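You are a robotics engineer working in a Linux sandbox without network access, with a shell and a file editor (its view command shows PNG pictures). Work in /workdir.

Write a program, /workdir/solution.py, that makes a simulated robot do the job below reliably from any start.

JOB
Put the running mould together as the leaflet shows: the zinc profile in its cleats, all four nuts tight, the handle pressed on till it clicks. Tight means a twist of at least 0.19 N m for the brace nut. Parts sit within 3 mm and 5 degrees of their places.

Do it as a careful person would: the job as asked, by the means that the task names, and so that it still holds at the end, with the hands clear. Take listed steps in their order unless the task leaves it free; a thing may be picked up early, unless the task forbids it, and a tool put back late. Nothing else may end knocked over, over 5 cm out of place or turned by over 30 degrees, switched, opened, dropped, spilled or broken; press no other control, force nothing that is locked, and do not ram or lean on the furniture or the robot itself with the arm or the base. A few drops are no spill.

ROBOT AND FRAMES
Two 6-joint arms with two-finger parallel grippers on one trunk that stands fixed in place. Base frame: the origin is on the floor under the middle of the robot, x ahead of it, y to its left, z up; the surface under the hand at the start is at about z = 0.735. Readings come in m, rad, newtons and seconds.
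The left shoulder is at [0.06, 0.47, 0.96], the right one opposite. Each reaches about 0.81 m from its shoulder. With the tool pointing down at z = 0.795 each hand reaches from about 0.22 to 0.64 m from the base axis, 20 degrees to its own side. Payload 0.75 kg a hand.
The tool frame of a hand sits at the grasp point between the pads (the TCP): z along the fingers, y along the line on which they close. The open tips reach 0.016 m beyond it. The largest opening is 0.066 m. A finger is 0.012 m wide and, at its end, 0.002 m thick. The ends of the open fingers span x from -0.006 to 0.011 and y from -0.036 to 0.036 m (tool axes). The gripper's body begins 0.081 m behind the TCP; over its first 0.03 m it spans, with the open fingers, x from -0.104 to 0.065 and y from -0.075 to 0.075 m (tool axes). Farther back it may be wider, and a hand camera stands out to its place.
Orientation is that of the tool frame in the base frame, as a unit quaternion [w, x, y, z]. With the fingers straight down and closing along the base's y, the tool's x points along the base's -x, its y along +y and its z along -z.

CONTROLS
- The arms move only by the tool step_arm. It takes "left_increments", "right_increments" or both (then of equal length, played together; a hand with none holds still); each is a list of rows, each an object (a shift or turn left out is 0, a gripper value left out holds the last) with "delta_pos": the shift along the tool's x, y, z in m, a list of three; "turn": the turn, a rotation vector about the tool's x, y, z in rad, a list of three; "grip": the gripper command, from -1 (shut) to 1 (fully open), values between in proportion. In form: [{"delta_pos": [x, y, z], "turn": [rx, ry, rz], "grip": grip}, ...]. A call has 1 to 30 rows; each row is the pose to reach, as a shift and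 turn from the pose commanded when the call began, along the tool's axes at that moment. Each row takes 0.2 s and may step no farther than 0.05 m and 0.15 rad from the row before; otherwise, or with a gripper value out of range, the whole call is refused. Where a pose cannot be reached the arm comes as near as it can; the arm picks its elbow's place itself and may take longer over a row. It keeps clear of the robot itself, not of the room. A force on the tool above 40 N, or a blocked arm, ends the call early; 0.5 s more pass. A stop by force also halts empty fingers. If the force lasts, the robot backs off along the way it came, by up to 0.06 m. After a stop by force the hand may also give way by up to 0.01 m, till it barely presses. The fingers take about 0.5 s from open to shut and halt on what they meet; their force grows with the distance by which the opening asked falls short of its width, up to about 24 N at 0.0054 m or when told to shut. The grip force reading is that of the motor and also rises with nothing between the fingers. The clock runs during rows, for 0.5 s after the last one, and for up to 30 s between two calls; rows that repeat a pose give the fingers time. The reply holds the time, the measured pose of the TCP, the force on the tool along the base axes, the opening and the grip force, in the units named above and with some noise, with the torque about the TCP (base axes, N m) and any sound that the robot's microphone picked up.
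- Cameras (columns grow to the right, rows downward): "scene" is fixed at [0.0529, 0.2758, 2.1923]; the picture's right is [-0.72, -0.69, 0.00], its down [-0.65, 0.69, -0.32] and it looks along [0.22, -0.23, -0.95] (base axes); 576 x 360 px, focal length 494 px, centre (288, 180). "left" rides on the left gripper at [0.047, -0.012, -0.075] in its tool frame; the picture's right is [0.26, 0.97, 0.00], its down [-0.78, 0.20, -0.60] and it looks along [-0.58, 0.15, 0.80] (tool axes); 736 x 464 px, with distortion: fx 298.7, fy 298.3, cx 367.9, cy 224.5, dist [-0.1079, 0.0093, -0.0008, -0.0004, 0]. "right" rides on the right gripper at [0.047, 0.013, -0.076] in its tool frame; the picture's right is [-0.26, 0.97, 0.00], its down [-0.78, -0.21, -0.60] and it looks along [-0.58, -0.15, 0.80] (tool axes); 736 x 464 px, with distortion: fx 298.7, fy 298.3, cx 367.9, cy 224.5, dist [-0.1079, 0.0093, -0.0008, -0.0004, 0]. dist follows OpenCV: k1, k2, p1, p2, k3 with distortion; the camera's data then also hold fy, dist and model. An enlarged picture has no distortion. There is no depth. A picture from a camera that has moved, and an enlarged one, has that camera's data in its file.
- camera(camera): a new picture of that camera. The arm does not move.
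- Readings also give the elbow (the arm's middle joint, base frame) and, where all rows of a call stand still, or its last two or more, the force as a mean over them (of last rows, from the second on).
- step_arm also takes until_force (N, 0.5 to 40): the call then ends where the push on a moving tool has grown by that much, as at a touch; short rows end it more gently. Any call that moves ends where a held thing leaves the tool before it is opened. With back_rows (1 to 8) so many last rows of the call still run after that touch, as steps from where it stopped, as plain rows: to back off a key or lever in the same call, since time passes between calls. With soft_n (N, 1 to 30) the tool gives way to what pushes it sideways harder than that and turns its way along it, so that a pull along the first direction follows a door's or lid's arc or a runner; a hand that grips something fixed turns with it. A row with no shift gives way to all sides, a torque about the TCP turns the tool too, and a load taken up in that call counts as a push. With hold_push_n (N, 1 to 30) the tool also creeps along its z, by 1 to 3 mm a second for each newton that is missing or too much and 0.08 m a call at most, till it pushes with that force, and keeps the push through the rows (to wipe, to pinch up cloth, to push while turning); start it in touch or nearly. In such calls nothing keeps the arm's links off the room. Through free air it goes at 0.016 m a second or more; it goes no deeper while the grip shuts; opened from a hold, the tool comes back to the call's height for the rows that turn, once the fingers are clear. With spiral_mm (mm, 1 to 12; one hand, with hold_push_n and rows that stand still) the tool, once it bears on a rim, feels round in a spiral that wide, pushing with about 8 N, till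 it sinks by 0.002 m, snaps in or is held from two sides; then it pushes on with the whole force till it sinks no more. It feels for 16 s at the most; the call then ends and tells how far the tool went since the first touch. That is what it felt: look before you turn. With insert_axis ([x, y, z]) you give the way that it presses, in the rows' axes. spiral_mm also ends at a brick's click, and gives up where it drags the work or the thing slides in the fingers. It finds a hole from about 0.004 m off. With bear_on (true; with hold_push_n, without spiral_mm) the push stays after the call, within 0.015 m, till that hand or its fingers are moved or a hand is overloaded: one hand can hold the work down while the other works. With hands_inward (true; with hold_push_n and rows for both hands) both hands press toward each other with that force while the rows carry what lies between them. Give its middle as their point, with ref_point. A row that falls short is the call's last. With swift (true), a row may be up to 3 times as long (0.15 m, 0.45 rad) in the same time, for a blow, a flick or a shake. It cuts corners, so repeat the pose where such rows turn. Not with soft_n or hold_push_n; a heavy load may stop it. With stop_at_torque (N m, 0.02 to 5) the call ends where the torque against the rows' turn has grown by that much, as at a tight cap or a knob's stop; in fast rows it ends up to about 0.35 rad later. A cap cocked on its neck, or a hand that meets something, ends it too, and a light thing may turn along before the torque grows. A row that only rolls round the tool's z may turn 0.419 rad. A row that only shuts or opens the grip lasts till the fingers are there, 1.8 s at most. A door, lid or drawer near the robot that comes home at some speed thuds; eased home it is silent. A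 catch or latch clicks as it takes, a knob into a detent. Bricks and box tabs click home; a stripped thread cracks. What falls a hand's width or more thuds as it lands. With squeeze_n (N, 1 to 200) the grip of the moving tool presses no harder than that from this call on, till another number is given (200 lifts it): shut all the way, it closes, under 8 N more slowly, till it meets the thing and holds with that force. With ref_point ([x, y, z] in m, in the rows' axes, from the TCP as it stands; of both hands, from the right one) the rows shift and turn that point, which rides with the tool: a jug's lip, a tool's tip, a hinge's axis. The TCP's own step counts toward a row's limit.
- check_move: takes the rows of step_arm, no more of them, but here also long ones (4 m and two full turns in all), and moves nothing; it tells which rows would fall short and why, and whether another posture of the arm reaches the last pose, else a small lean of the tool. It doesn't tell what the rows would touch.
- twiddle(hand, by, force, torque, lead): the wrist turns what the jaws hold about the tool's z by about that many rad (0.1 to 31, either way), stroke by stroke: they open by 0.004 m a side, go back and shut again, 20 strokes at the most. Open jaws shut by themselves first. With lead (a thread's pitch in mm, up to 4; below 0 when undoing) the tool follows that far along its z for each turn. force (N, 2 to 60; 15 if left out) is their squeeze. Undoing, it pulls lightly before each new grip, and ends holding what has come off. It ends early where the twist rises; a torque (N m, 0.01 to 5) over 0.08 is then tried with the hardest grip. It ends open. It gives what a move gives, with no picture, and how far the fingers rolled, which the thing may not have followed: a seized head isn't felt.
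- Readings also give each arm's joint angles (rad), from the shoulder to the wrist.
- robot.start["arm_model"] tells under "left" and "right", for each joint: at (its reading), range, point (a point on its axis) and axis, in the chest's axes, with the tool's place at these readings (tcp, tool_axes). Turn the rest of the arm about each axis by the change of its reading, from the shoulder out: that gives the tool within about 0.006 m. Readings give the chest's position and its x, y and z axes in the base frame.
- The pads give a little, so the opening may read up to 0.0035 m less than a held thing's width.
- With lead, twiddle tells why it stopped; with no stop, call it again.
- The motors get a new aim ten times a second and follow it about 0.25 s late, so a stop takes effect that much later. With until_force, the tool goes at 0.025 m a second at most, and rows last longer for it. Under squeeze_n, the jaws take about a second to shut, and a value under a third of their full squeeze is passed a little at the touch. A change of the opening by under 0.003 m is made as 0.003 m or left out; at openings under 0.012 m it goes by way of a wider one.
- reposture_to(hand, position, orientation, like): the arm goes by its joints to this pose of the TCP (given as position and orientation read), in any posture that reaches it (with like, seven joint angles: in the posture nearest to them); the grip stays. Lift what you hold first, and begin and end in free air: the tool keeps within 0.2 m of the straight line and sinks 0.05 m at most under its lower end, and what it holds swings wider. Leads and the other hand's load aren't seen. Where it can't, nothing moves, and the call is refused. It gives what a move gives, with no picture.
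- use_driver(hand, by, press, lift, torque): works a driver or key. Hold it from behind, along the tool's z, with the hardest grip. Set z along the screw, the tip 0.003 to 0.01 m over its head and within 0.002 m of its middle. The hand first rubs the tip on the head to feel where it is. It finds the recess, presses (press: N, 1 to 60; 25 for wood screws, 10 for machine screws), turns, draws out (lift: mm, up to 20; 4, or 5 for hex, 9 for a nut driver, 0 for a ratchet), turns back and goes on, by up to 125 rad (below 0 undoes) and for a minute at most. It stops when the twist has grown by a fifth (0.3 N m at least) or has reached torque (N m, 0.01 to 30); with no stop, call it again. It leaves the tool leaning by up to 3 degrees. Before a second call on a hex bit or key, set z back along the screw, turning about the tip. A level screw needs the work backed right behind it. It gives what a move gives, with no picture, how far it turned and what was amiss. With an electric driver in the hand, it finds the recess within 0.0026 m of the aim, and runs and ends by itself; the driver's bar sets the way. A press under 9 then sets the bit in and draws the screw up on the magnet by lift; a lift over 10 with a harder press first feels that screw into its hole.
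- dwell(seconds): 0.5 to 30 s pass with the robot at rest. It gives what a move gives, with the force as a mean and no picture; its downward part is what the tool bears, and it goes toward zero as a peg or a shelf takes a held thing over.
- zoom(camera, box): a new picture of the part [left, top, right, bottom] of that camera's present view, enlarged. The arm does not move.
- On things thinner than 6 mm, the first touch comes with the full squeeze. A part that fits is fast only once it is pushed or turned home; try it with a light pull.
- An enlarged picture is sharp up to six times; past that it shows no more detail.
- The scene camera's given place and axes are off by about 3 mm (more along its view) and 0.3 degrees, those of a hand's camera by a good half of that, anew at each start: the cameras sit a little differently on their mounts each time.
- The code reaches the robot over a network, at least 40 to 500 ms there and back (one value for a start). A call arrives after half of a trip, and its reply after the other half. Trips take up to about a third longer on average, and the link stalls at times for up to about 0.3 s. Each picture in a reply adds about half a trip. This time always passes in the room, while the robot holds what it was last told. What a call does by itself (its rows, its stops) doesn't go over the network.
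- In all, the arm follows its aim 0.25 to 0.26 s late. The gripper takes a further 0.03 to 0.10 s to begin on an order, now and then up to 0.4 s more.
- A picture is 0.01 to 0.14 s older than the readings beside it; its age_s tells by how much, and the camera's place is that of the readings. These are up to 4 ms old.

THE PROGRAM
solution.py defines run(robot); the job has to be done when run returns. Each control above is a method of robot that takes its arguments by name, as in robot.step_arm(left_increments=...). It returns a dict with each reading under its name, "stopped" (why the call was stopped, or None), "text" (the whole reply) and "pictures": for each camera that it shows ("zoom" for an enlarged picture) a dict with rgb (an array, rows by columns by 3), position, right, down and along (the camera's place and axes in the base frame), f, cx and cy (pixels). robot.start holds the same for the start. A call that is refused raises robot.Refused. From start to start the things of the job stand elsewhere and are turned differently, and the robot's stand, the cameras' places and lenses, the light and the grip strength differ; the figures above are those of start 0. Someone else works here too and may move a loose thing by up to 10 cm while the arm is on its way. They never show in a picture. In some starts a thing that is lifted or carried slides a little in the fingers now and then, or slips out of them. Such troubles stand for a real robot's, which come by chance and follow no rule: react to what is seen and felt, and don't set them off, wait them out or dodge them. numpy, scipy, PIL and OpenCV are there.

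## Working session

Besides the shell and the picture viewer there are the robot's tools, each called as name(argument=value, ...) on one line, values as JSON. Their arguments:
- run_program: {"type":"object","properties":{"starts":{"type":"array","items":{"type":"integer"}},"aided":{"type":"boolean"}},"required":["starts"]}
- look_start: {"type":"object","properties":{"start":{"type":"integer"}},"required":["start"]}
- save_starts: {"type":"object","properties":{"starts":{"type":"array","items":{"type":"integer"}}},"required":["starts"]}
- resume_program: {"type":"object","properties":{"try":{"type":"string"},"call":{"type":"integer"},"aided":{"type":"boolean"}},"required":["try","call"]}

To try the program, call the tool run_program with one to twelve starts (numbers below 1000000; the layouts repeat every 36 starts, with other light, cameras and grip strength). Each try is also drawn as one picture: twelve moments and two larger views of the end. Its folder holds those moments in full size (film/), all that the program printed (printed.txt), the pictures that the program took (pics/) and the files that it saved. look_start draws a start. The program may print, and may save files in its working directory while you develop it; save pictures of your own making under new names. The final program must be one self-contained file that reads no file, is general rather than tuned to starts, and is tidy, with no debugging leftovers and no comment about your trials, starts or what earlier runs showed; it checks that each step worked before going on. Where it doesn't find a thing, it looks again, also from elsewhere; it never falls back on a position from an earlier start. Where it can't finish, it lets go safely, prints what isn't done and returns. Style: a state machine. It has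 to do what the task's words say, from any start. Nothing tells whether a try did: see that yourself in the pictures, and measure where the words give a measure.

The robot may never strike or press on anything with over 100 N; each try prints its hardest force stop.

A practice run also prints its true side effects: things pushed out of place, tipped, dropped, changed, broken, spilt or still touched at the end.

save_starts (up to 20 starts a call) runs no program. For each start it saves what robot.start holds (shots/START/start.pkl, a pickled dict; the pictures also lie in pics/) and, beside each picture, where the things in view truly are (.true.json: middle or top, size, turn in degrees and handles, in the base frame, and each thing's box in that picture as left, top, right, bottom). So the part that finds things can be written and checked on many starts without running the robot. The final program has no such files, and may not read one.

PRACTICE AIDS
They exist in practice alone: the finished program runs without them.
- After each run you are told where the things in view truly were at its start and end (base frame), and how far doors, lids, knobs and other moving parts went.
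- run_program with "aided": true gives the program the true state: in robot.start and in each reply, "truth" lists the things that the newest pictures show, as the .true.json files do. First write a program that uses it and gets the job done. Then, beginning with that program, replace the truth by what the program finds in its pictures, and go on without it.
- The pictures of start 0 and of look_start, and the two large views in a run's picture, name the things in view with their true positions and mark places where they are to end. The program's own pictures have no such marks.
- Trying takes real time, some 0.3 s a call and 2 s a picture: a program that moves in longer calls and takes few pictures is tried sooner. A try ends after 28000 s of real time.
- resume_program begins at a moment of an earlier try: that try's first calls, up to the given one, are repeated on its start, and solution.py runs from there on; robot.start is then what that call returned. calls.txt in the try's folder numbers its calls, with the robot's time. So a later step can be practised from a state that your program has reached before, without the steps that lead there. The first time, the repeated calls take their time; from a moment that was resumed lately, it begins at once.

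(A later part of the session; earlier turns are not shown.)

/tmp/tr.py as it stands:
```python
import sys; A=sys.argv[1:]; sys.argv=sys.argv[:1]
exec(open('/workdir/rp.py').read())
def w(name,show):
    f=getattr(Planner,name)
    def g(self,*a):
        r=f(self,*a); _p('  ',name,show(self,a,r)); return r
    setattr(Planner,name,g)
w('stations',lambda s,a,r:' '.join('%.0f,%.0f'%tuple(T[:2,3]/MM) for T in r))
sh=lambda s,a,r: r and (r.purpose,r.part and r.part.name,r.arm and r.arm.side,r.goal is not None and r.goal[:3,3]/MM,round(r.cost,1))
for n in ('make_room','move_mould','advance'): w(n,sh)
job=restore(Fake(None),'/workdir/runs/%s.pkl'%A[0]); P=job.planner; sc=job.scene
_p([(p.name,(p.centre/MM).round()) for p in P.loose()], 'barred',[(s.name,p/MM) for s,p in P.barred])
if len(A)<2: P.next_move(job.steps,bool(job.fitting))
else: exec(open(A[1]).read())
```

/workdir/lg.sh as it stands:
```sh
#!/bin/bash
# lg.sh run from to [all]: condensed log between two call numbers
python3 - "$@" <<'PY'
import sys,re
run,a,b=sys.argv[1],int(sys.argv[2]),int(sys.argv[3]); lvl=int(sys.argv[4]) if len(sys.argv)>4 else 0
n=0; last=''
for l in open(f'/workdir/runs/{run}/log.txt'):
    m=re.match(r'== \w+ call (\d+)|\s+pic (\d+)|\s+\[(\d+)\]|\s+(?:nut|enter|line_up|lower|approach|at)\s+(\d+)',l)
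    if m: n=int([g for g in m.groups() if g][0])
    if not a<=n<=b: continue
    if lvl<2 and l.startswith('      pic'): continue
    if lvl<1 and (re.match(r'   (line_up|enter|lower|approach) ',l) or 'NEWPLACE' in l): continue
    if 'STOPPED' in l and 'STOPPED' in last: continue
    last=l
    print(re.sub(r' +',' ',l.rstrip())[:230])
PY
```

run_program(starts=[76,79,81,82,83,85,86,87,88,89,90,105], aided=true)

```text
start 76: the program ran to its end; ended at 1927 s after 1427 calls; force stops 0; side effects: none; picture: runs/031_start76/film.png
truly, at the start (base frame, m): stock middle [0.486, -0.31, 0.797], turned -90.0 degrees; zinc profile middle [0.406, -0.285, 0.795], turned -90.0 degrees; pillar middle [0.343, 0.437, 0.774], turned 60.0 degrees; long brace middle [0.495, 0.31, 0.757], turned -89.0 degrees; pillar middle [0.222, 0.174, 0.774], turned 136.0 degrees; short brace middle [0.435, 0.31, 0.757], turned -92.0 degrees; brace nut middle [0.306, 0.188, 0.752], turned 67.0 degrees; brace nut middle [0.419, 0.429, 0.752], turned 180.0 degrees; brace nut middle [0.409, -0.147, 0.752], turned 49.0 degrees; brace nut middle [0.237, -0.333, 0.752], turned -88.0 degrees; red handle middle [0.342, -0.284, 0.758], turned -112.0 degrees; slipper middle [0.395, 0.08, 0.797], turned -90.0 degrees; running mould work board middle [0.4, 0.01, 0.749], turned -90.0 degrees; leaflet middle [0.758, 0.041, 0.868], turned -93.0 degrees
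truly, at the end (base frame, m): stock middle [0.323, -0.033, 0.797], turned -91.0 degrees; zinc profile middle [0.315, -0.063, 0.8], turned -91.0 degrees; pillar middle [0.427, 0.035, 0.799], turned -17.0 degrees; long brace middle [0.277, -0.042, 0.834], turned 121.0 degrees; pillar middle [0.228, 0.039, 0.799], turned 126.0 degrees; short brace middle [0.376, -0.014, 0.834], turned 45.0 degrees; brace nut middle [0.326, -0.121, 0.847], turned -117.0 degrees; brace nut middle [0.428, 0.036, 0.847], turned -5.0 degrees; brace nut middle [0.228, 0.038, 0.847], turned 97.0 degrees; brace nut middle [0.327, -0.063, 0.847], turned -84.0 degrees; red handle middle [0.327, 0.042, 0.85], turned 102.0 degrees
Setback in fit: the nut slipped out of the fingers
The running mould is together.

start 79: the program ran to its end; ended at 1748 s after 1386 calls; force stops 0; side effects: none; picture: runs/031_start79/film.png
truly, at the start (base frame, m): stock middle [0.536, -0.36, 0.797], turned -90.0 degrees; zinc profile middle [0.456, -0.335, 0.795], turned -90.0 degrees; pillar middle [0.426, 0.181, 0.774], turned -3.0 degrees; long brace middle [0.545, 0.26, 0.757], turned -89.0 degrees; pillar middle [0.324, 0.138, 0.774], turned 75.0 degrees; short brace middle [0.485, 0.26, 0.757], turned -92.0 degrees; brace nut middle [0.317, 0.37, 0.752], turned -134.0 degrees; brace nut middle [0.481, 0.126, 0.752], turned -66.0 degrees; brace nut middle [0.384, -0.184, 0.752], turned 123.0 degrees; brace nut middle [0.33, -0.215, 0.752], turned -178.0 degrees; red handle middle [0.5, -0.175, 0.758], turned 114.0 degrees; slipper middle [0.445, 0.03, 0.797], turned -90.0 degrees; running mould work board middle [0.45, -0.04, 0.749], turned -90.0 degrees
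truly, at the end (base frame, m): stock middle [0.365, 0.016, 0.797], turned -96.0 degrees; zinc profile middle [0.355, -0.013, 0.8], turned -96.0 degrees; pillar middle [0.277, 0.095, 0.799], turned -11.0 degrees; long brace middle [0.318, 0.011, 0.834], turned 116.0 degrees; pillar middle [0.475, 0.074, 0.799], turned -119.0 degrees; short brace middle [0.419, 0.03, 0.834], turned -141.0 degrees; brace nut middle [0.475, 0.074, 0.847], turned -98.0 degrees; brace nut middle [0.276, 0.095, 0.847], turned -49.0 degrees; brace nut middle [0.366, -0.015, 0.847], turned -16.0 degrees; brace nut middle [0.36, -0.072, 0.847], turned 42.0 degrees; red handle middle [0.376, 0.09, 0.85], turned -58.0 degrees
Setback in pick: the nut is not where it was
The running mould is together.

start 81: the program ran to its end; ended at 1603 s after 1321 calls; force stops 0; side effects: none; picture: runs/031_start81/film.png
truly, at the start (base frame, m): stock middle [0.536, -0.36, 0.797], turned -90.0 degrees; zinc profile middle [0.456, -0.335, 0.795], turned -90.0 degrees; pillar middle [0.413, 0.386, 0.774], turned 55.0 degrees; long brace middle [0.545, 0.26, 0.757], turned -89.0 degrees; pillar middle [0.587, 0.166, 0.774], turned 131.0 degrees; short brace middle [0.485, 0.26, 0.757], turned -92.0 degrees; brace nut middle [0.333, 0.154, 0.752], turned 66.0 degrees; brace nut middle [0.392, 0.188, 0.752], turned -131.0 degrees; brace nut middle [0.403, -0.184, 0.752], turned 138.0 degrees; brace nut middle [0.293, -0.139, 0.752], turned 93.0 degrees; red handle middle [0.408, -0.367, 0.758], turned -112.0 degrees; slipper middle [0.445, 0.03, 0.797], turned -90.0 degrees; running mould work board middle [0.45, -0.04, 0.749], turned -90.0 degrees
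truly, at the end (base frame, m): stock middle [0.364, 0.008, 0.797], turned -92.0 degrees; zinc profile middle [0.357, -0.022, 0.8], turned -92.0 degrees; pillar middle [0.469, 0.073, 0.799], turned 67.0 degrees; long brace middle [0.319, 0.0, 0.834], turned 120.0 degrees; pillar middle [0.271, 0.082, 0.799], turned 7.0 degrees; short brace middle [0.418, 0.025, 0.834], turned -137.0 degrees; brace nut middle [0.271, 0.082, 0.847], turned 43.0 degrees; brace nut middle [0.47, 0.073, 0.847], turned -174.0 degrees; brace nut middle [0.367, -0.023, 0.847], turned 95.0 degrees; brace nut middle [0.366, -0.081, 0.847], turned 70.0 degrees; red handle middle [0.37, 0.082, 0.85], turned 129.0 degrees
The running mould is together.

start 82: the program ran to its end; ended at 2228 s after 1321 calls; force stops 0; side effects: none; picture: runs/031_start82/film.png
truly, at the start (base frame, m): stock middle [0.486, -0.41, 0.797], turned -90.0 degrees; zinc profile middle [0.406, -0.385, 0.795], turned -90.0 degrees; pillar middle [0.316, 0.088, 0.774], turned -165.0 degrees; long brace middle [0.495, 0.21, 0.757], turned -89.0 degrees; pillar middle [0.232, 0.187, 0.774], turned 110.0 degrees; short brace middle [0.435, 0.21, 0.757], turned -92.0 degrees; brace nut middle [0.38, 0.342, 0.752], turned -48.0 degrees; brace nut middle [0.32, 0.191, 0.752], turned 177.0 degrees; brace nut middle [0.323, -0.232, 0.752], turned 1.0 degrees; brace nut middle [0.33, -0.516, 0.752], turned 150.0 degrees; red handle middle [0.374, -0.252, 0.758], turned 57.0 degrees; running mould work board middle [0.4, -0.09, 0.749], turned -90.0 degrees; slipper middle [0.395, -0.02, 0.797], turned -90.0 degrees
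truly, at the end (base frame, m): stock middle [0.334, 0.007, 0.797], turned -91.0 degrees; zinc profile middle [0.327, -0.023, 0.8], turned -91.0 degrees; pillar middle [0.44, 0.073, 0.799], turned -144.0 degrees; long brace middle [0.288, -0.001, 0.834], turned 120.0 degrees; pillar middle [0.24, 0.079, 0.799], turned 94.0 degrees; short brace middle [0.388, 0.025, 0.834], turned 43.0 degrees; brace nut middle [0.44, 0.074, 0.847], turned -154.0 degrees; brace nut middle [0.24, 0.08, 0.847], turned 156.0 degrees; brace nut middle [0.337, -0.023, 0.847], turned -126.0 degrees; brace nut middle [0.336, -0.081, 0.847], turned 127.0 degrees; red handle middle [0.339, 0.082, 0.85], turned 126.0 degrees
The running mould is together.

start 83: the program ran to its end; ended at 827 s after 320 calls; force stops 0; side effects: none; picture: runs/031_start83/film.png
truly, at the start (base frame, m): stock middle [0.536, -0.41, 0.797], turned -90.0 degrees; zinc profile middle [0.456, -0.385, 0.795], turned -90.0 degrees; pillar middle [0.355, 0.355, 0.774], turned 90.0 degrees; long brace middle [0.545, 0.21, 0.757], turned -89.0 degrees; pillar middle [0.475, 0.096, 0.774], turned -161.0 degrees; short brace middle [0.485, 0.21, 0.757], turned -92.0 degrees; brace nut middle [0.488, 0.341, 0.752], turned 8.0 degrees; brace nut middle [0.297, -0.104, 0.752], turned 80.0 degrees; brace nut middle [0.34, -0.293, 0.752], turned -167.0 degrees; brace nut middle [0.458, -0.147, 0.752], turned 74.0 degrees; red handle middle [0.546, -0.252, 0.758], turned -17.0 degrees; slipper middle [0.445, -0.02, 0.797], turned -90.0 degrees; running mould work board middle [0.45, -0.09, 0.749], turned -90.0 degrees
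truly, at the end (base frame, m): stock middle [0.363, -0.01, 0.797], turned -90.0 degrees; zinc profile middle [0.428, -0.414, 0.759], turned -104.0 degrees; pillar middle [0.355, 0.355, 0.774], turned 90.0 degrees; long brace middle [0.545, 0.21, 0.757], turned -89.0 degrees; pillar middle [0.291, 0.279, 0.774], turned -58.0 degrees; short brace middle [0.485, 0.21, 0.757], turned -92.0 degrees; brace nut middle [0.488, 0.341, 0.752], turned 8.0 degrees; brace nut middle [0.297, -0.104, 0.752], turned 80.0 degrees; brace nut middle [0.34, -0.293, 0.752], turned -167.0 degrees; brace nut middle [0.458, -0.147, 0.752], turned 74.0 degrees; red handle middle [0.546, -0.251, 0.758], turned -17.0 degrees
Setback in fit: the zinc slipped out of the fingers
Not found: the zinc
Not done: the zinc profile in its cleats

start 85: the program ran to its end; ended at 1938 s after 1602 calls; force stops 0; side effects: none; picture: runs/031_start85/film.png
truly, at the start (base frame, m): stock middle [0.586, -0.26, 0.797], turned -90.0 degrees; zinc profile middle [0.506, -0.235, 0.795], turned -90.0 degrees; pillar middle [0.673, 0.357, 0.774], turned -71.0 degrees; long brace middle [0.595, 0.36, 0.757], turned -89.0 degrees; pillar middle [0.648, 0.283, 0.774], turned 78.0 degrees; short brace middle [0.535, 0.36, 0.757], turned -92.0 degrees; brace nut middle [0.487, 0.441, 0.752], turned 131.0 degrees; brace nut middle [0.418, 0.189, 0.752], turned 38.0 degrees; brace nut middle [0.542, -0.31, 0.752], turned 174.0 degrees; brace nut middle [0.406, -0.359, 0.752], turned -170.0 degrees; red handle middle [0.473, -0.073, 0.758], turned -70.0 degrees; slipper middle [0.495, 0.13, 0.797], turned -90.0 degrees; running mould work board middle [0.5, 0.06, 0.749], turned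 -90.0 degrees
truly, at the end (base frame, m): stock middle [0.415, -0.022, 0.797], turned -92.0 degrees; zinc profile middle [0.407, -0.051, 0.8], turned -92.0 degrees; pillar middle [0.322, 0.051, 0.799], turned -86.0 degrees; long brace middle [0.37, -0.029, 0.834], turned -60.0 degrees; pillar middle [0.521, 0.044, 0.799], turned 80.0 degrees; short brace middle [0.469, -0.005, 0.834], turned -137.0 degrees; brace nut middle [0.521, 0.044, 0.847], turned 161.0 degrees; brace nut middle [0.321, 0.052, 0.847], turned 11.0 degrees; brace nut middle [0.416, -0.11, 0.847], turned -147.0 degrees; brace nut middle [0.418, -0.052, 0.847], turned 148.0 degrees; red handle middle [0.421, 0.053, 0.85], turned -166.0 degrees
Setback in press: the handle is not pressed home
The running mould is together.

start 86: the program ran to its end; ended at 1911 s after 1425 calls; force stops 0; side effects: none; picture: runs/031_start86/film.png
truly, at the start (base frame, m): stock middle [0.486, -0.26, 0.797], turned -90.0 degrees; zinc profile middle [0.406, -0.235, 0.795], turned -90.0 degrees; pillar middle [0.295, 0.437, 0.774], turned 131.0 degrees; long brace middle [0.495, 0.36, 0.757], turned -89.0 degrees; pillar middle [0.237, 0.255, 0.774], turned 37.0 degrees; short brace middle [0.435, 0.36, 0.757], turned -92.0 degrees; brace nut middle [0.354, 0.495, 0.752], turned -177.0 degrees; brace nut middle [0.256, 0.202, 0.752], turned 39.0 degrees; brace nut middle [0.359, -0.151, 0.752], turned 8.0 degrees; brace nut middle [0.359, 0.017, 0.752], turned -137.0 degrees; red handle middle [0.426, -0.104, 0.758], turned -40.0 degrees; running mould work board middle [0.4, 0.06, 0.749], turned -90.0 degrees; slipper middle [0.395, 0.13, 0.797], turned -90.0 degrees;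 leaflet middle [0.715, -0.01, 0.868], turned -94.0 degrees
truly, at the end (base frame, m): stock middle [0.32, 0.013, 0.797], turned -94.0 degrees; zinc profile middle [0.312, -0.017, 0.8], turned -94.0 degrees; pillar middle [0.23, 0.089, 0.799], turned 122.0 degrees; long brace middle [0.274, 0.006, 0.834], turned -62.0 degrees; pillar middle [0.429, 0.076, 0.799], turned 106.0 degrees; short brace middle [0.374, 0.029, 0.834], turned 42.0 degrees; brace nut middle [0.319, -0.075, 0.847], turned 157.0 degrees; brace nut middle [0.229, 0.09, 0.847], turned 5.0 degrees; brace nut middle [0.322, -0.017, 0.847], turned -136.0 degrees; brace nut middle [0.429, 0.075, 0.847], turned -80.0 degrees; red handle middle [0.33, 0.087, 0.85], turned 149.0 degrees
Setback in pick: the nut is not where it was
The running mould is together.

start 87: the program ran to its end; ended at 2329 s after 1306 calls; force stops 0; side effects: none; picture: runs/031_start87/film.png
truly, at the start (base frame, m): stock middle [0.536, -0.21, 0.797], turned -90.0 degrees; zinc profile middle [0.456, -0.185, 0.795], turned -90.0 degrees; pillar middle [0.592, 0.405, 0.774], turned 124.0 degrees; long brace middle [0.545, 0.41, 0.757], turned -89.0 degrees; pillar middle [0.608, 0.468, 0.774], turned -5.0 degrees; short brace middle [0.485, 0.41, 0.757], turned -92.0 degrees; brace nut middle [0.29, 0.518, 0.752], turned 76.0 degrees; brace nut middle [0.381, 0.53, 0.752], turned 22.0 degrees; brace nut middle [0.391, -0.173, 0.752], turned 178.0 degrees; brace nut middle [0.299, -0.242, 0.752], turned -12.0 degrees; red handle middle [0.488, -0.049, 0.758], turned -154.0 degrees; running mould work board middle [0.45, 0.11, 0.749], turned -90.0 degrees; slipper middle [0.445, 0.18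, 0.797], turned -90.0 degrees
truly, at the end (base frame, m): stock middle [0.362, 0.019, 0.797], turned -90.0 degrees; zinc profile middle [0.356, -0.011, 0.8], turned -90.0 degrees; pillar middle [0.465, 0.089, 0.799], turned 109.0 degrees; long brace middle [0.317, 0.01, 0.834], turned -58.0 degrees; pillar middle [0.267, 0.089, 0.799], turned 9.0 degrees; short brace middle [0.415, 0.039, 0.834], turned 46.0 degrees; brace nut middle [0.466, 0.089, 0.847], turned 71.0 degrees; brace nut middle [0.266, 0.089, 0.847], turned 2.0 degrees; brace nut middle [0.366, -0.011, 0.847], turned 38.0 degrees; brace nut middle [0.366, -0.069, 0.847], turned -35.0 degrees; red handle middle [0.366, 0.094, 0.85], turned 90.0 degrees
The running mould is together.

start 88: the program ran to its end; ended at 1637 s after 1295 calls; force stops 0; side effects: none; picture: runs/031_start88/film.png
truly, at the start (base frame, m): stock middle [0.486, -0.41, 0.797], turned -90.0 degrees; zinc profile middle [0.406, -0.385, 0.795], turned -90.0 degrees; pillar middle [0.291, 0.349, 0.774], turned 39.0 degrees; long brace middle [0.495, 0.21, 0.757], turned -89.0 degrees; pillar middle [0.337, 0.348, 0.774], turned 165.0 degrees; short brace middle [0.435, 0.21, 0.757], turned -92.0 degrees; brace nut middle [0.259, 0.055, 0.752], turned 32.0 degrees; brace nut middle [0.255, 0.132, 0.752], turned -143.0 degrees; brace nut middle [0.34, -0.451, 0.752], turned 142.0 degrees; brace nut middle [0.589, -0.436, 0.747], turned -78.0 degrees; red handle middle [0.357, -0.311, 0.758], turned 162.0 degrees; slipper middle [0.395, -0.02, 0.797], turned -90.0 degrees; running mould work board middle [0.4, -0.09, 0.749], turned -90.0 degrees
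truly, at the end (base frame, m): stock middle [0.319, 0.009, 0.797], turned -95.0 degrees; zinc profile middle [0.31, -0.02, 0.8], turned -95.0 degrees; pillar middle [0.428, 0.069, 0.799], turned 138.0 degrees; long brace middle [0.274, 0.003, 0.834], turned 117.0 degrees; pillar middle [0.229, 0.086, 0.799], turned 161.0 degrees; short brace middle [0.374, 0.023, 0.834], turned 40.0 degrees; brace nut middle [0.229, 0.087, 0.847], turned 5.0 degrees; brace nut middle [0.428, 0.069, 0.847], turned 8.0 degrees; brace nut middle [0.321, -0.021, 0.847], turned 72.0 degrees; brace nut middle [0.316, -0.079, 0.847], turned -94.0 degrees; red handle middle [0.33, 0.083, 0.85], turned 119.0 degrees
The running mould is together.

start 89: the program ran to its end; ended at 1645 s after 1333 calls; force stops 0; side effects: none; picture: runs/031_start89/film.png
truly, at the start (base frame, m): stock middle [0.486, -0.31, 0.797], turned -90.0 degrees; zinc profile middle [0.406, -0.285, 0.795], turned -90.0 degrees; pillar middle [0.28, 0.143, 0.774], turned 176.0 degrees; long brace middle [0.495, 0.31, 0.757], turned -89.0 degrees; pillar middle [0.346, 0.215, 0.774], turned -165.0 degrees; short brace middle [0.435, 0.31, 0.757], turned -92.0 degrees; brace nut middle [0.274, 0.457, 0.752], turned -156.0 degrees; brace nut middle [0.356, 0.328, 0.752], turned -66.0 degrees; brace nut middle [0.39, -0.187, 0.752], turned 5.0 degrees; brace nut middle [0.438, -0.436, 0.752], turned 105.0 degrees; red handle middle [0.29, -0.193, 0.758], turned 165.0 degrees; running mould work board middle [0.4, 0.01, 0.749], turned -90.0 degrees; slipper middle [0.395, 0.08, 0.797], turned -90.0 degrees
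truly, at the end (base frame, m): stock middle [0.329, 0.006, 0.797], turned -90.0 degrees; zinc profile middle [0.322, -0.024, 0.8], turned -90.0 degrees; pillar middle [0.233, 0.077, 0.799], turned 52.0 degrees; long brace middle [0.284, -0.003, 0.834], turned -59.0 degrees; pillar middle [0.433, 0.074, 0.799], turned 13.0 degrees; short brace middle [0.382, 0.024, 0.834], turned 44.0 degrees; brace nut middle [0.233, 0.077, 0.847], turned 175.0 degrees; brace nut middle [0.433, 0.075, 0.847], turned -1.0 degrees; brace nut middle [0.333, -0.024, 0.847], turned 121.0 degrees; brace nut middle [0.332, -0.082, 0.847], turned -57.0 degrees; red handle middle [0.333, 0.081, 0.85], turned -148.0 degrees
The running mould is together.

start 90: the program ran to its end; ended at 2238 s after 1491 calls; force stops 0; side effects: none; picture: runs/031_start90/film.png
truly, at the start (base frame, m): stock middle [0.536, -0.41, 0.797], turned -90.0 degrees; zinc profile middle [0.456, -0.385, 0.795], turned -90.0 degrees; pillar middle [0.34, 0.129, 0.774], turned 80.0 degrees; long brace middle [0.545, 0.21, 0.757], turned -89.0 degrees; pillar middle [0.499, -0.134, 0.774], turned -26.0 degrees; short brace middle [0.485, 0.21, 0.757], turned -92.0 degrees; brace nut middle [0.623, 0.148, 0.752], turned -40.0 degrees; brace nut middle [0.281, 0.08, 0.752], turned 46.0 degrees; brace nut middle [0.484, -0.247, 0.752], turned 28.0 degrees; brace nut middle [0.645, -0.353, 0.747], turned 98.0 degrees; red handle middle [0.398, -0.27, 0.758], turned 58.0 degrees; slipper middle [0.445, -0.02, 0.797], turned -90.0 degrees; running mould work board middle [0.45, -0.09, 0.749], turned -90.0 degrees
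truly, at the end (base frame, m): stock middle [0.355, 0.027, 0.797], turned -92.0 degrees; zinc profile middle [0.346, -0.003, 0.8], turned -92.0 degrees; pillar middle [0.461, 0.091, 0.799], turned -101.0 degrees; long brace middle [0.309, 0.02, 0.834], turned 119.0 degrees; pillar middle [0.262, 0.102, 0.799], turned 50.0 degrees; short brace middle [0.409, 0.044, 0.834], turned 42.0 degrees; brace nut middle [0.357, -0.003, 0.847], turned -73.0 degrees; brace nut middle [0.462, 0.091, 0.847], turned 104.0 degrees; brace nut middle [0.262, 0.102, 0.847], turned -42.0 degrees; brace nut middle [0.355, -0.061, 0.847], turned -153.0 degrees; red handle middle [0.362, 0.102, 0.85], turned 137.0 degrees
The running mould is together.

start 105: the program ran to its end; ended at 1122 s after 682 calls; force stops 0; side effects: none; picture: runs/031_start105/film.png
truly, at the start (base frame, m): stock middle [0.586, -0.41, 0.797], turned -90.0 degrees; zinc profile middle [0.506, -0.385, 0.795], turned -90.0 degrees; pillar middle [0.411, 0.038, 0.774], turned 41.0 degrees; long brace middle [0.595, 0.21, 0.757], turned -89.0 degrees; pillar middle [0.419, 0.306, 0.774], turned -12.0 degrees; short brace middle [0.535, 0.21, 0.757], turned -92.0 degrees; brace nut middle [0.689, 0.189, 0.747], turned -151.0 degrees; brace nut middle [0.34, 0.186, 0.752], turned -108.0 degrees; brace nut middle [0.541, -0.407, 0.752], turned -3.0 degrees; brace nut middle [0.456, -0.155, 0.752], turned 57.0 degrees; red handle middle [0.486, -0.256, 0.758], turned -82.0 degrees; slipper middle [0.495, -0.02, 0.797], turned -90.0 degrees; running mould work board middle [0.5, -0.09, 0.749], turned -90.0 degrees
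truly, at the end (base frame, m): stock middle [0.424, -0.122, 0.797], turned -93.0 degrees; zinc profile middle [0.416, -0.151, 0.8], turned -93.0 degrees; pillar middle [0.53, -0.058, 0.798], turned 105.0 degrees; long brace middle [0.361, 0.101, 0.749], turned 60.0 degrees; pillar middle [0.332, -0.048, 0.798], turned -7.0 degrees; short brace middle [0.535, 0.21, 0.757], turned -92.0 degrees; brace nut middle [0.689, 0.189, 0.746], turned -151.0 degrees; brace nut middle [0.34, 0.186, 0.752], turned -108.0 degrees; brace nut middle [0.541, -0.407, 0.752], turned -3.0 degrees; brace nut middle [0.342, -0.521, 0.752], turned 58.0 degrees; red handle middle [0.363, -0.46, 0.764], turned -110.0 degrees
Setback in pick: the slipper has moved
There is no way to get on with the long brace on its studs
Not done: the long brace on its studs
```

```bash
cd /workdir; grep -H "left the tool\|thud" runs/031*/log.txt | cut -c1-120; for s in 83 76; do n=$(grep "left the tool" runs/031_start$s/log.txt | head -1 | sed 's/.*\[\([0-9]*\)\].*/\1/'); echo "--- $s"; grep "closed pick" runs/031_start$s/log.txt | tr '\n' ';' | sed 's/  */ /g'; echo; ./lg.sh 031_start$s $((n-14)) $((n+6)) 1 | cut -c1-150; awk -v n=$n '$1>=n-4 && $1<=n' runs/031_start$s/calls.txt | tr '\n' ';'; done; echo; ./lg.sh 031_start105 560 700 0 | cut -c1-150
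```

```text
runs/031_start76/log.txt:   [759] STOPPED step_arm: stopped in row 10 (left hand): the held thing left the tool; the com
runs/031_start76/log.txt:   [759] SOUND ['heard: thud']
runs/031_start79/log.txt:   [712] STOPPED step_arm: stopped in row 3 (left hand): the held thing left the tool; the comm
runs/031_start83/log.txt:   [196] STOPPED step_arm: stopped in row 4 (right hand): the held thing left the tool; the com
runs/031_start87/log.txt:   [1042] STOPPED step_arm: stopped in row 3 (right hand): the held thing left the tool; the co
--- 83
 closed pick 95 19.7 66.0; closed pick 120 32.4 49.9; closed pick 145 32.4 17.5; closed pick 193 32.4 1.2;
 rest True [ 0.6 -0.3 0. 0.5 -0.3 0. ] turn [-0. 0.4 -0.1]
== tick call 183 t 354 cpu 55
Done: the stock in the slipper's groove
== choose call 183 t 354 cpu 55
 PLAN fit zinc by right cost 0.2 from [ 459.5 -383.6 744.2] tilt 1 to [358.5 -40.3 766.4] slants 1 0 w 30.7
== pick call 183 t 354 cpu 56
 closed pick 193 32.4 1.2
 PLAN fit zinc by right cost 0.1 from [ 455.9 -379.7 788.5] tilt 3 to [358.4 -40.2 766.4] slants 1 2 w 1.2
== fit call 195 t 384 cpu 58
 [196] STOPPED step_arm: stopped in row 4 (right hand): the held thing left the tool; the commanded pose is now the measured one
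 at 196 send:757 < follow:796 < travel:1026 < hover:1875 < approach:2064 < fit:2401
Setback in fit: the zinc slipped out of the fingers
== recover call 196 t 388 cpu 58
== choose call 198 t 392 cpu 58
== search call 198 t 392 cpu 58
 [201] NEWPLACE zinc profile [ 428. -414. 759.] -104.0 108
192 380.2 s step_arm;193 381.9 s step_arm;194 384.4 s step_arm;195 384.8 s camera;196 387.6 s step_arm;--- 76
 closed pick 95 65.9 24.9; closed pick 120 49.8 37.4; closed pick 142 62.7 17.5; closed pick 253 62.7 1.1; closed pick 335 20.7 14.1; closed pick 408 20.1 14.1; closed pick 468 21.5 14.1; closed pick 522 21.5 14.1; closed pick 579 25.1 14.1; closed pick 756 25.6 38.6; closed pick 785 12.9 24.1; closed pick 969 37.2 25.8; closed pick 1155 24.1 37.0; closed pick 1343 30.4 29.5;
 [755] UNSETTLED close_on left 1.7 f [-3.7 3.3 1.2] lag [ 1.2 -19.3 4.5 -1.4 -9.5 -2.1]
 closed pick 756 25.6 38.6
 PLAN fit nut by left cost 0.1 from [311.1 188.9 793.9] tilt 2 to [236.6 80.8 845.2] slants 1 3 w 25.6
== fit call 758 t 979 cpu 165
 [759] STOPPED step_arm: stopped in row 10 (left hand): the held thing left the tool; the commanded pose is now the measured one
 [759] SOUND ['heard: thud']
 at 759 send:757 < follow:796 < travel:1026 < hover:1875 < approach:2064 < fit:2401
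Setback in fit: the nut slipped out of the fingers
== recover call 759 t 984 cpu 165
== choose call 762 t 989 cpu 165
== search call 762 t 989 cpu 165
 [765] NEWPLACE brace nut [281. 137. 755.] 85.0 43
755 975.8 s step_arm;756 977.3 s step_arm;757 979.4 s step_arm;758 979.5 s camera;759 983.5 s step_arm;
== choose call 561 t 940 cpu 180
 PLAN slide stock by right cost 0.0 from [ 426.5 -171.6 744.4] tilt 0 to [ 426.5 -140. 744.5] slants 0 0 w 30.2
== slide call 561 t 940 cpu 184
 closed slide 573 34.6 17.3
== choose call 583 t 972 cpu 187
 PLAN slide stock by right cost 0.0 from [ 426.6 -143.6 744.4] tilt 0 to [ 426.6 -125.1 744.5] slants 0 0 w 30.2
== slide call 583 t 972 cpu 188
 closed slide 595 34.6 17.3
== choose call 601 t 1003 cpu 190
 PLAN slide stock by right cost 0.1 from [ 428.3 -128.3 744.4] tilt 0 to [428.3 -95. 744.5] slants 0 0 w 30.2
== slide call 601 t 1003 cpu 194
 closed slide 609 34.6 17.3
== choose call 623 t 1036 cpu 198
 PLAN slide stock by right cost 0.4 from [431.1 -97.9 744.4] tilt 0 to [431.1 -64.9 744.5] slants 8 8 w 30.2
== slide call 623 t 1036 cpu 202
 closed slide 633 34.6 17.6
== choose call 641 t 1064 cpu 204
 PLAN slide stock by right cost 0.7 from [431.3 -68.7 744.4] tilt 0 to [431.3 -49.9 744.6] slants 8 8 w 30.2
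== slide call 641 t 1064 cpu 206
 closed slide 648 34.6 17.3
== choose call 678 t 1110 cpu 214
There is no way to get on with the long brace on its studs
== give_up call 678 t 1110 cpu 216
Not done: the long brace on its studs
Not done: the short brace on its studs
Not done: a tight nut on the far stud
Not done: a tight nut on the near stud
Not done: a tight nut on the middle stud
Not done: a tight nut on the end stud
Not done: the handle pressed on its peg
END call 682 t 1122 cpu 216 mem 262
```

```bash
cd /workdir && ./lg.sh 031_start105 82 561 0 | grep "PLAN\|Setb" | awk '{k=$2 $3 $4 $5} k!=p {print} {p=k}' | cut -c1-140; export OMP_NUM_THREADS=1; python /tmp/tr.py 031_start105/cp561_choose | cut -c1-600 & python /tmp/tr.py 031_start105/cp678_choose | cut -c1-300 > /tmp/o69; wait; cat /tmp/o69; ./lg.sh 031_start105 641 680 2 | cut -c1-120 | head -20
```

```text
 PLAN ferry nut by right cost 0.2 from [ 458.6 -154.1 744.1] tilt 0 to [ 342.9 -519.8 744.3] slants 0 0 w 65.9
 PLAN ferry handle by right cost 3.1 from [ 508.1 -253.3 754.8] tilt 81 to [ 365.8 -460.7 746. ] slants 44 28 w 38.2
 PLAN ferry pillar by right cost 1.1 from [413.8 38.5 744.3] tilt 0 to [ 502.9 -519.5 744.4] slants 15 15 w 42.1
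 PLAN ferry slipper by right cost 4.8 from [497.9 -19.6 744.5] tilt 0 to [ 419.8 -199.6 744.3] slants 52 52 w 32.4
Setback in pick: the slipper has moved
 PLAN ferry slipper by right cost 2.9 from [491.5 -20.9 744.5] tilt 0 to [ 419.8 -199.7 744.3] slants 30 30 w 65.9
 PLAN fit stock by right cost 0.1 from [ 592.7 -340.3 744.3] tilt 0 to [ 419.8 -201. 744.2] slants 0 0 w 62.6
 PLAN fit zinc by right cost 0.2 from [ 508.7 -385.4 744.3] tilt 1 to [ 410.2 -303.1 766.8] slants 1 0 w 30.2
 PLAN fit pillar by right cost 0.1 from [ 503.3 -519.5 744. ] tilt 0 to [ 518.8 -201.9 768. ] slants 0 0 w 14.0
 PLAN ferry pillar by left cost 0.7 from [422.3 306.6 744.9] tilt 0 to [343.3 40.2 744.4] slants 0 0 w 65.9
 PLAN fit pillar by right cost 0.5 from [343. 41.8 744.2] tilt 0 to [ 322.7 -201.8 767.6] slants 8 7 w 32.4
 PLAN ferry long brace by left cost 2.9 from [598.3 210.5 752.4] tilt 0 to [403.2 60.3 744.3] slants 7 7 w 32.4
 PLAN slide stock by right cost 0.0 from [ 424.1 -202.7 744.2] tilt 0 to [ 424.1 -169.9 744.5] slants 0 0 w 33.8
[('slipper', array([ 426., -171.,  797.])), ('long brace', array([364., 101., 749.])), ('short brace', array([538., 211., 757.])), ('nut', array([ 345., -521.,  752.])), ('nut', array([ 544., -407.,  752.])), ('nut', array([692., 189., 747.])), ('nut', array([343., 187., 753.])), ('handle', array([ 366., -460.,  764.]))] barred [('the long brace on its studs', array([ 424.1, -202.5,  744.1]))]
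   stations 426,-171 426,-171 426,-171 426,-35 426,-35 426,-35 426,-35
   advance None
   stations 426,-140 426,-140 426,-140 426,-35 426,-35 426,-35 426,-35
   make_room None
   move_mould ('slide', 'stock', 'right', array([ 426.5, -140. ,  744.5]), np.float64(0.0))
[('slipper', array([434., -53., 797.])), ('long brace', array([364., 101., 749.])), ('short brace', array([538., 211., 757.])), ('nut', array([ 345., -521.,  752.])), ('nut', array([ 544., -407.,  752.])), ('nut', array([692., 189., 747.])), ('nut', array([343., 187., 753.])), ('handle', array([ 366
   stations 434,-53 434,-200 434,-200 434,-35 434,-35 434,-35 434,-35
   advance None
== choose call 641 t 1064 cpu 204
 PLAN slide stock by right cost 0.7 from [431.3 -68.7 744.4] tilt 0 to [431.3 -49.9 744.6] slants 8 8 w 30.2
== slide call 641 t 1064 cpu 206
 pic 644 r f298 boar:1.00 slip:0.88 stoc:0.83 zinc:0.82 pill:0.17 pill:1.00 long:1.00 hand:0.69 nut:0.91
 pic 646 r f298 boar:1.00 slip:0.89 stoc:0.75 zinc:0.87 pill:0.12 pill:1.00 long:1.00 hand:0.48
 closed slide 648 34.6 17.3
 [650] NEWPLACE zinc profile [ 415. -153. 800.] -93.0 0
 pic 650 r f298 boar:0.99 slip:0.85 stoc:0.60 zinc:0.64 pill:0.23 pill:1.00 long:0.96
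 pic 652 r f298 boar:0.99 slip:0.88 stoc:0.63 zinc:0.75 pill:0.23 pill:1.00 long:1.00
 pic 654 r f298 boar:0.99 slip:0.86 stoc:0.71 zinc:0.78 pill:0.20 pill:1.00 long:1.00
 pic 656 r f298 boar:1.00 slip:0.86 stoc:0.73 zinc:0.86 pill:0.23 pill:1.00 long:1.00
 pic 658 r f298 boar:1.00 slip:0.88 stoc:0.71 zinc:0.85 pill:0.23 pill:1.00 long:1.00
 pic 660 r f298 boar:1.00 slip:0.86 stoc:0.71 zinc:0.87 pill:0.23 pill:1.00 long:1.00
 pic 662 r f298 boar:1.00 slip:0.89 stoc:0.71 zinc:0.88 pill:0.23 pill:1.00 long:0.99
 pic 664 r f298 boar:1.00 slip:0.89 stoc:0.73 zinc:0.87 pill:0.23 pill:1.00 long:1.00
 pic 666 r f298 boar:1.00 slip:0.88 stoc:0.71 zinc:0.88 pill:0.23 pill:1.00 long:1.00
 pic 668 r f298 boar:1.00 slip:0.89 stoc:0.71 zinc:0.89 pill:0.22 pill:1.00 long:1.00
 pic 670 r f298 boar:1.00 slip:0.90 stoc:0.74 zinc:0.90 pill:0.23 pill:1.00 long:0.99
 pic 672 r f298 boar:1.00 slip:0.90 stoc:0.73 zinc:0.88 pill:0.23 pill:1.00 long:0.99
 pic 674 r f298 boar:0.99 slip:0.91 stoc:0.70 zinc:0.88 pill:0.23 pill:1.00 long:0.97
```

```bash
cd /workdir && ls && wc -l src/*.py
```

```text
build.sh
d1.txt
d2.txt
data.pkl
dev
dry.py
dv.py
ed.py
errfit.py
exp
fing.py
fit0.pkl
geofit.pkl
geofit.py
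kfit.py
lg.sh
m.png
mont.py
mv.py
pf.py
pics
recog.pkl
rect.py
rp.py
runs
shapefit.py
shots
sim.py
small.pkl
smoke.py
solution.py
src
src_028
src_030
src_old3
src_old4
start0
t.py
t2.py
t3.py
tab.py
   100 src/a_base.py
   139 src/b_shapes.py
   165 src/c_picture.py
   211 src/d_scene.py
   270 src/e_arm.py
   152 src/f_space.py
   332 src/g_eyes.py
   485 src/h_plans.py
   401 src/i_hands.py
   262 src/j_job.py
  2517 total
```

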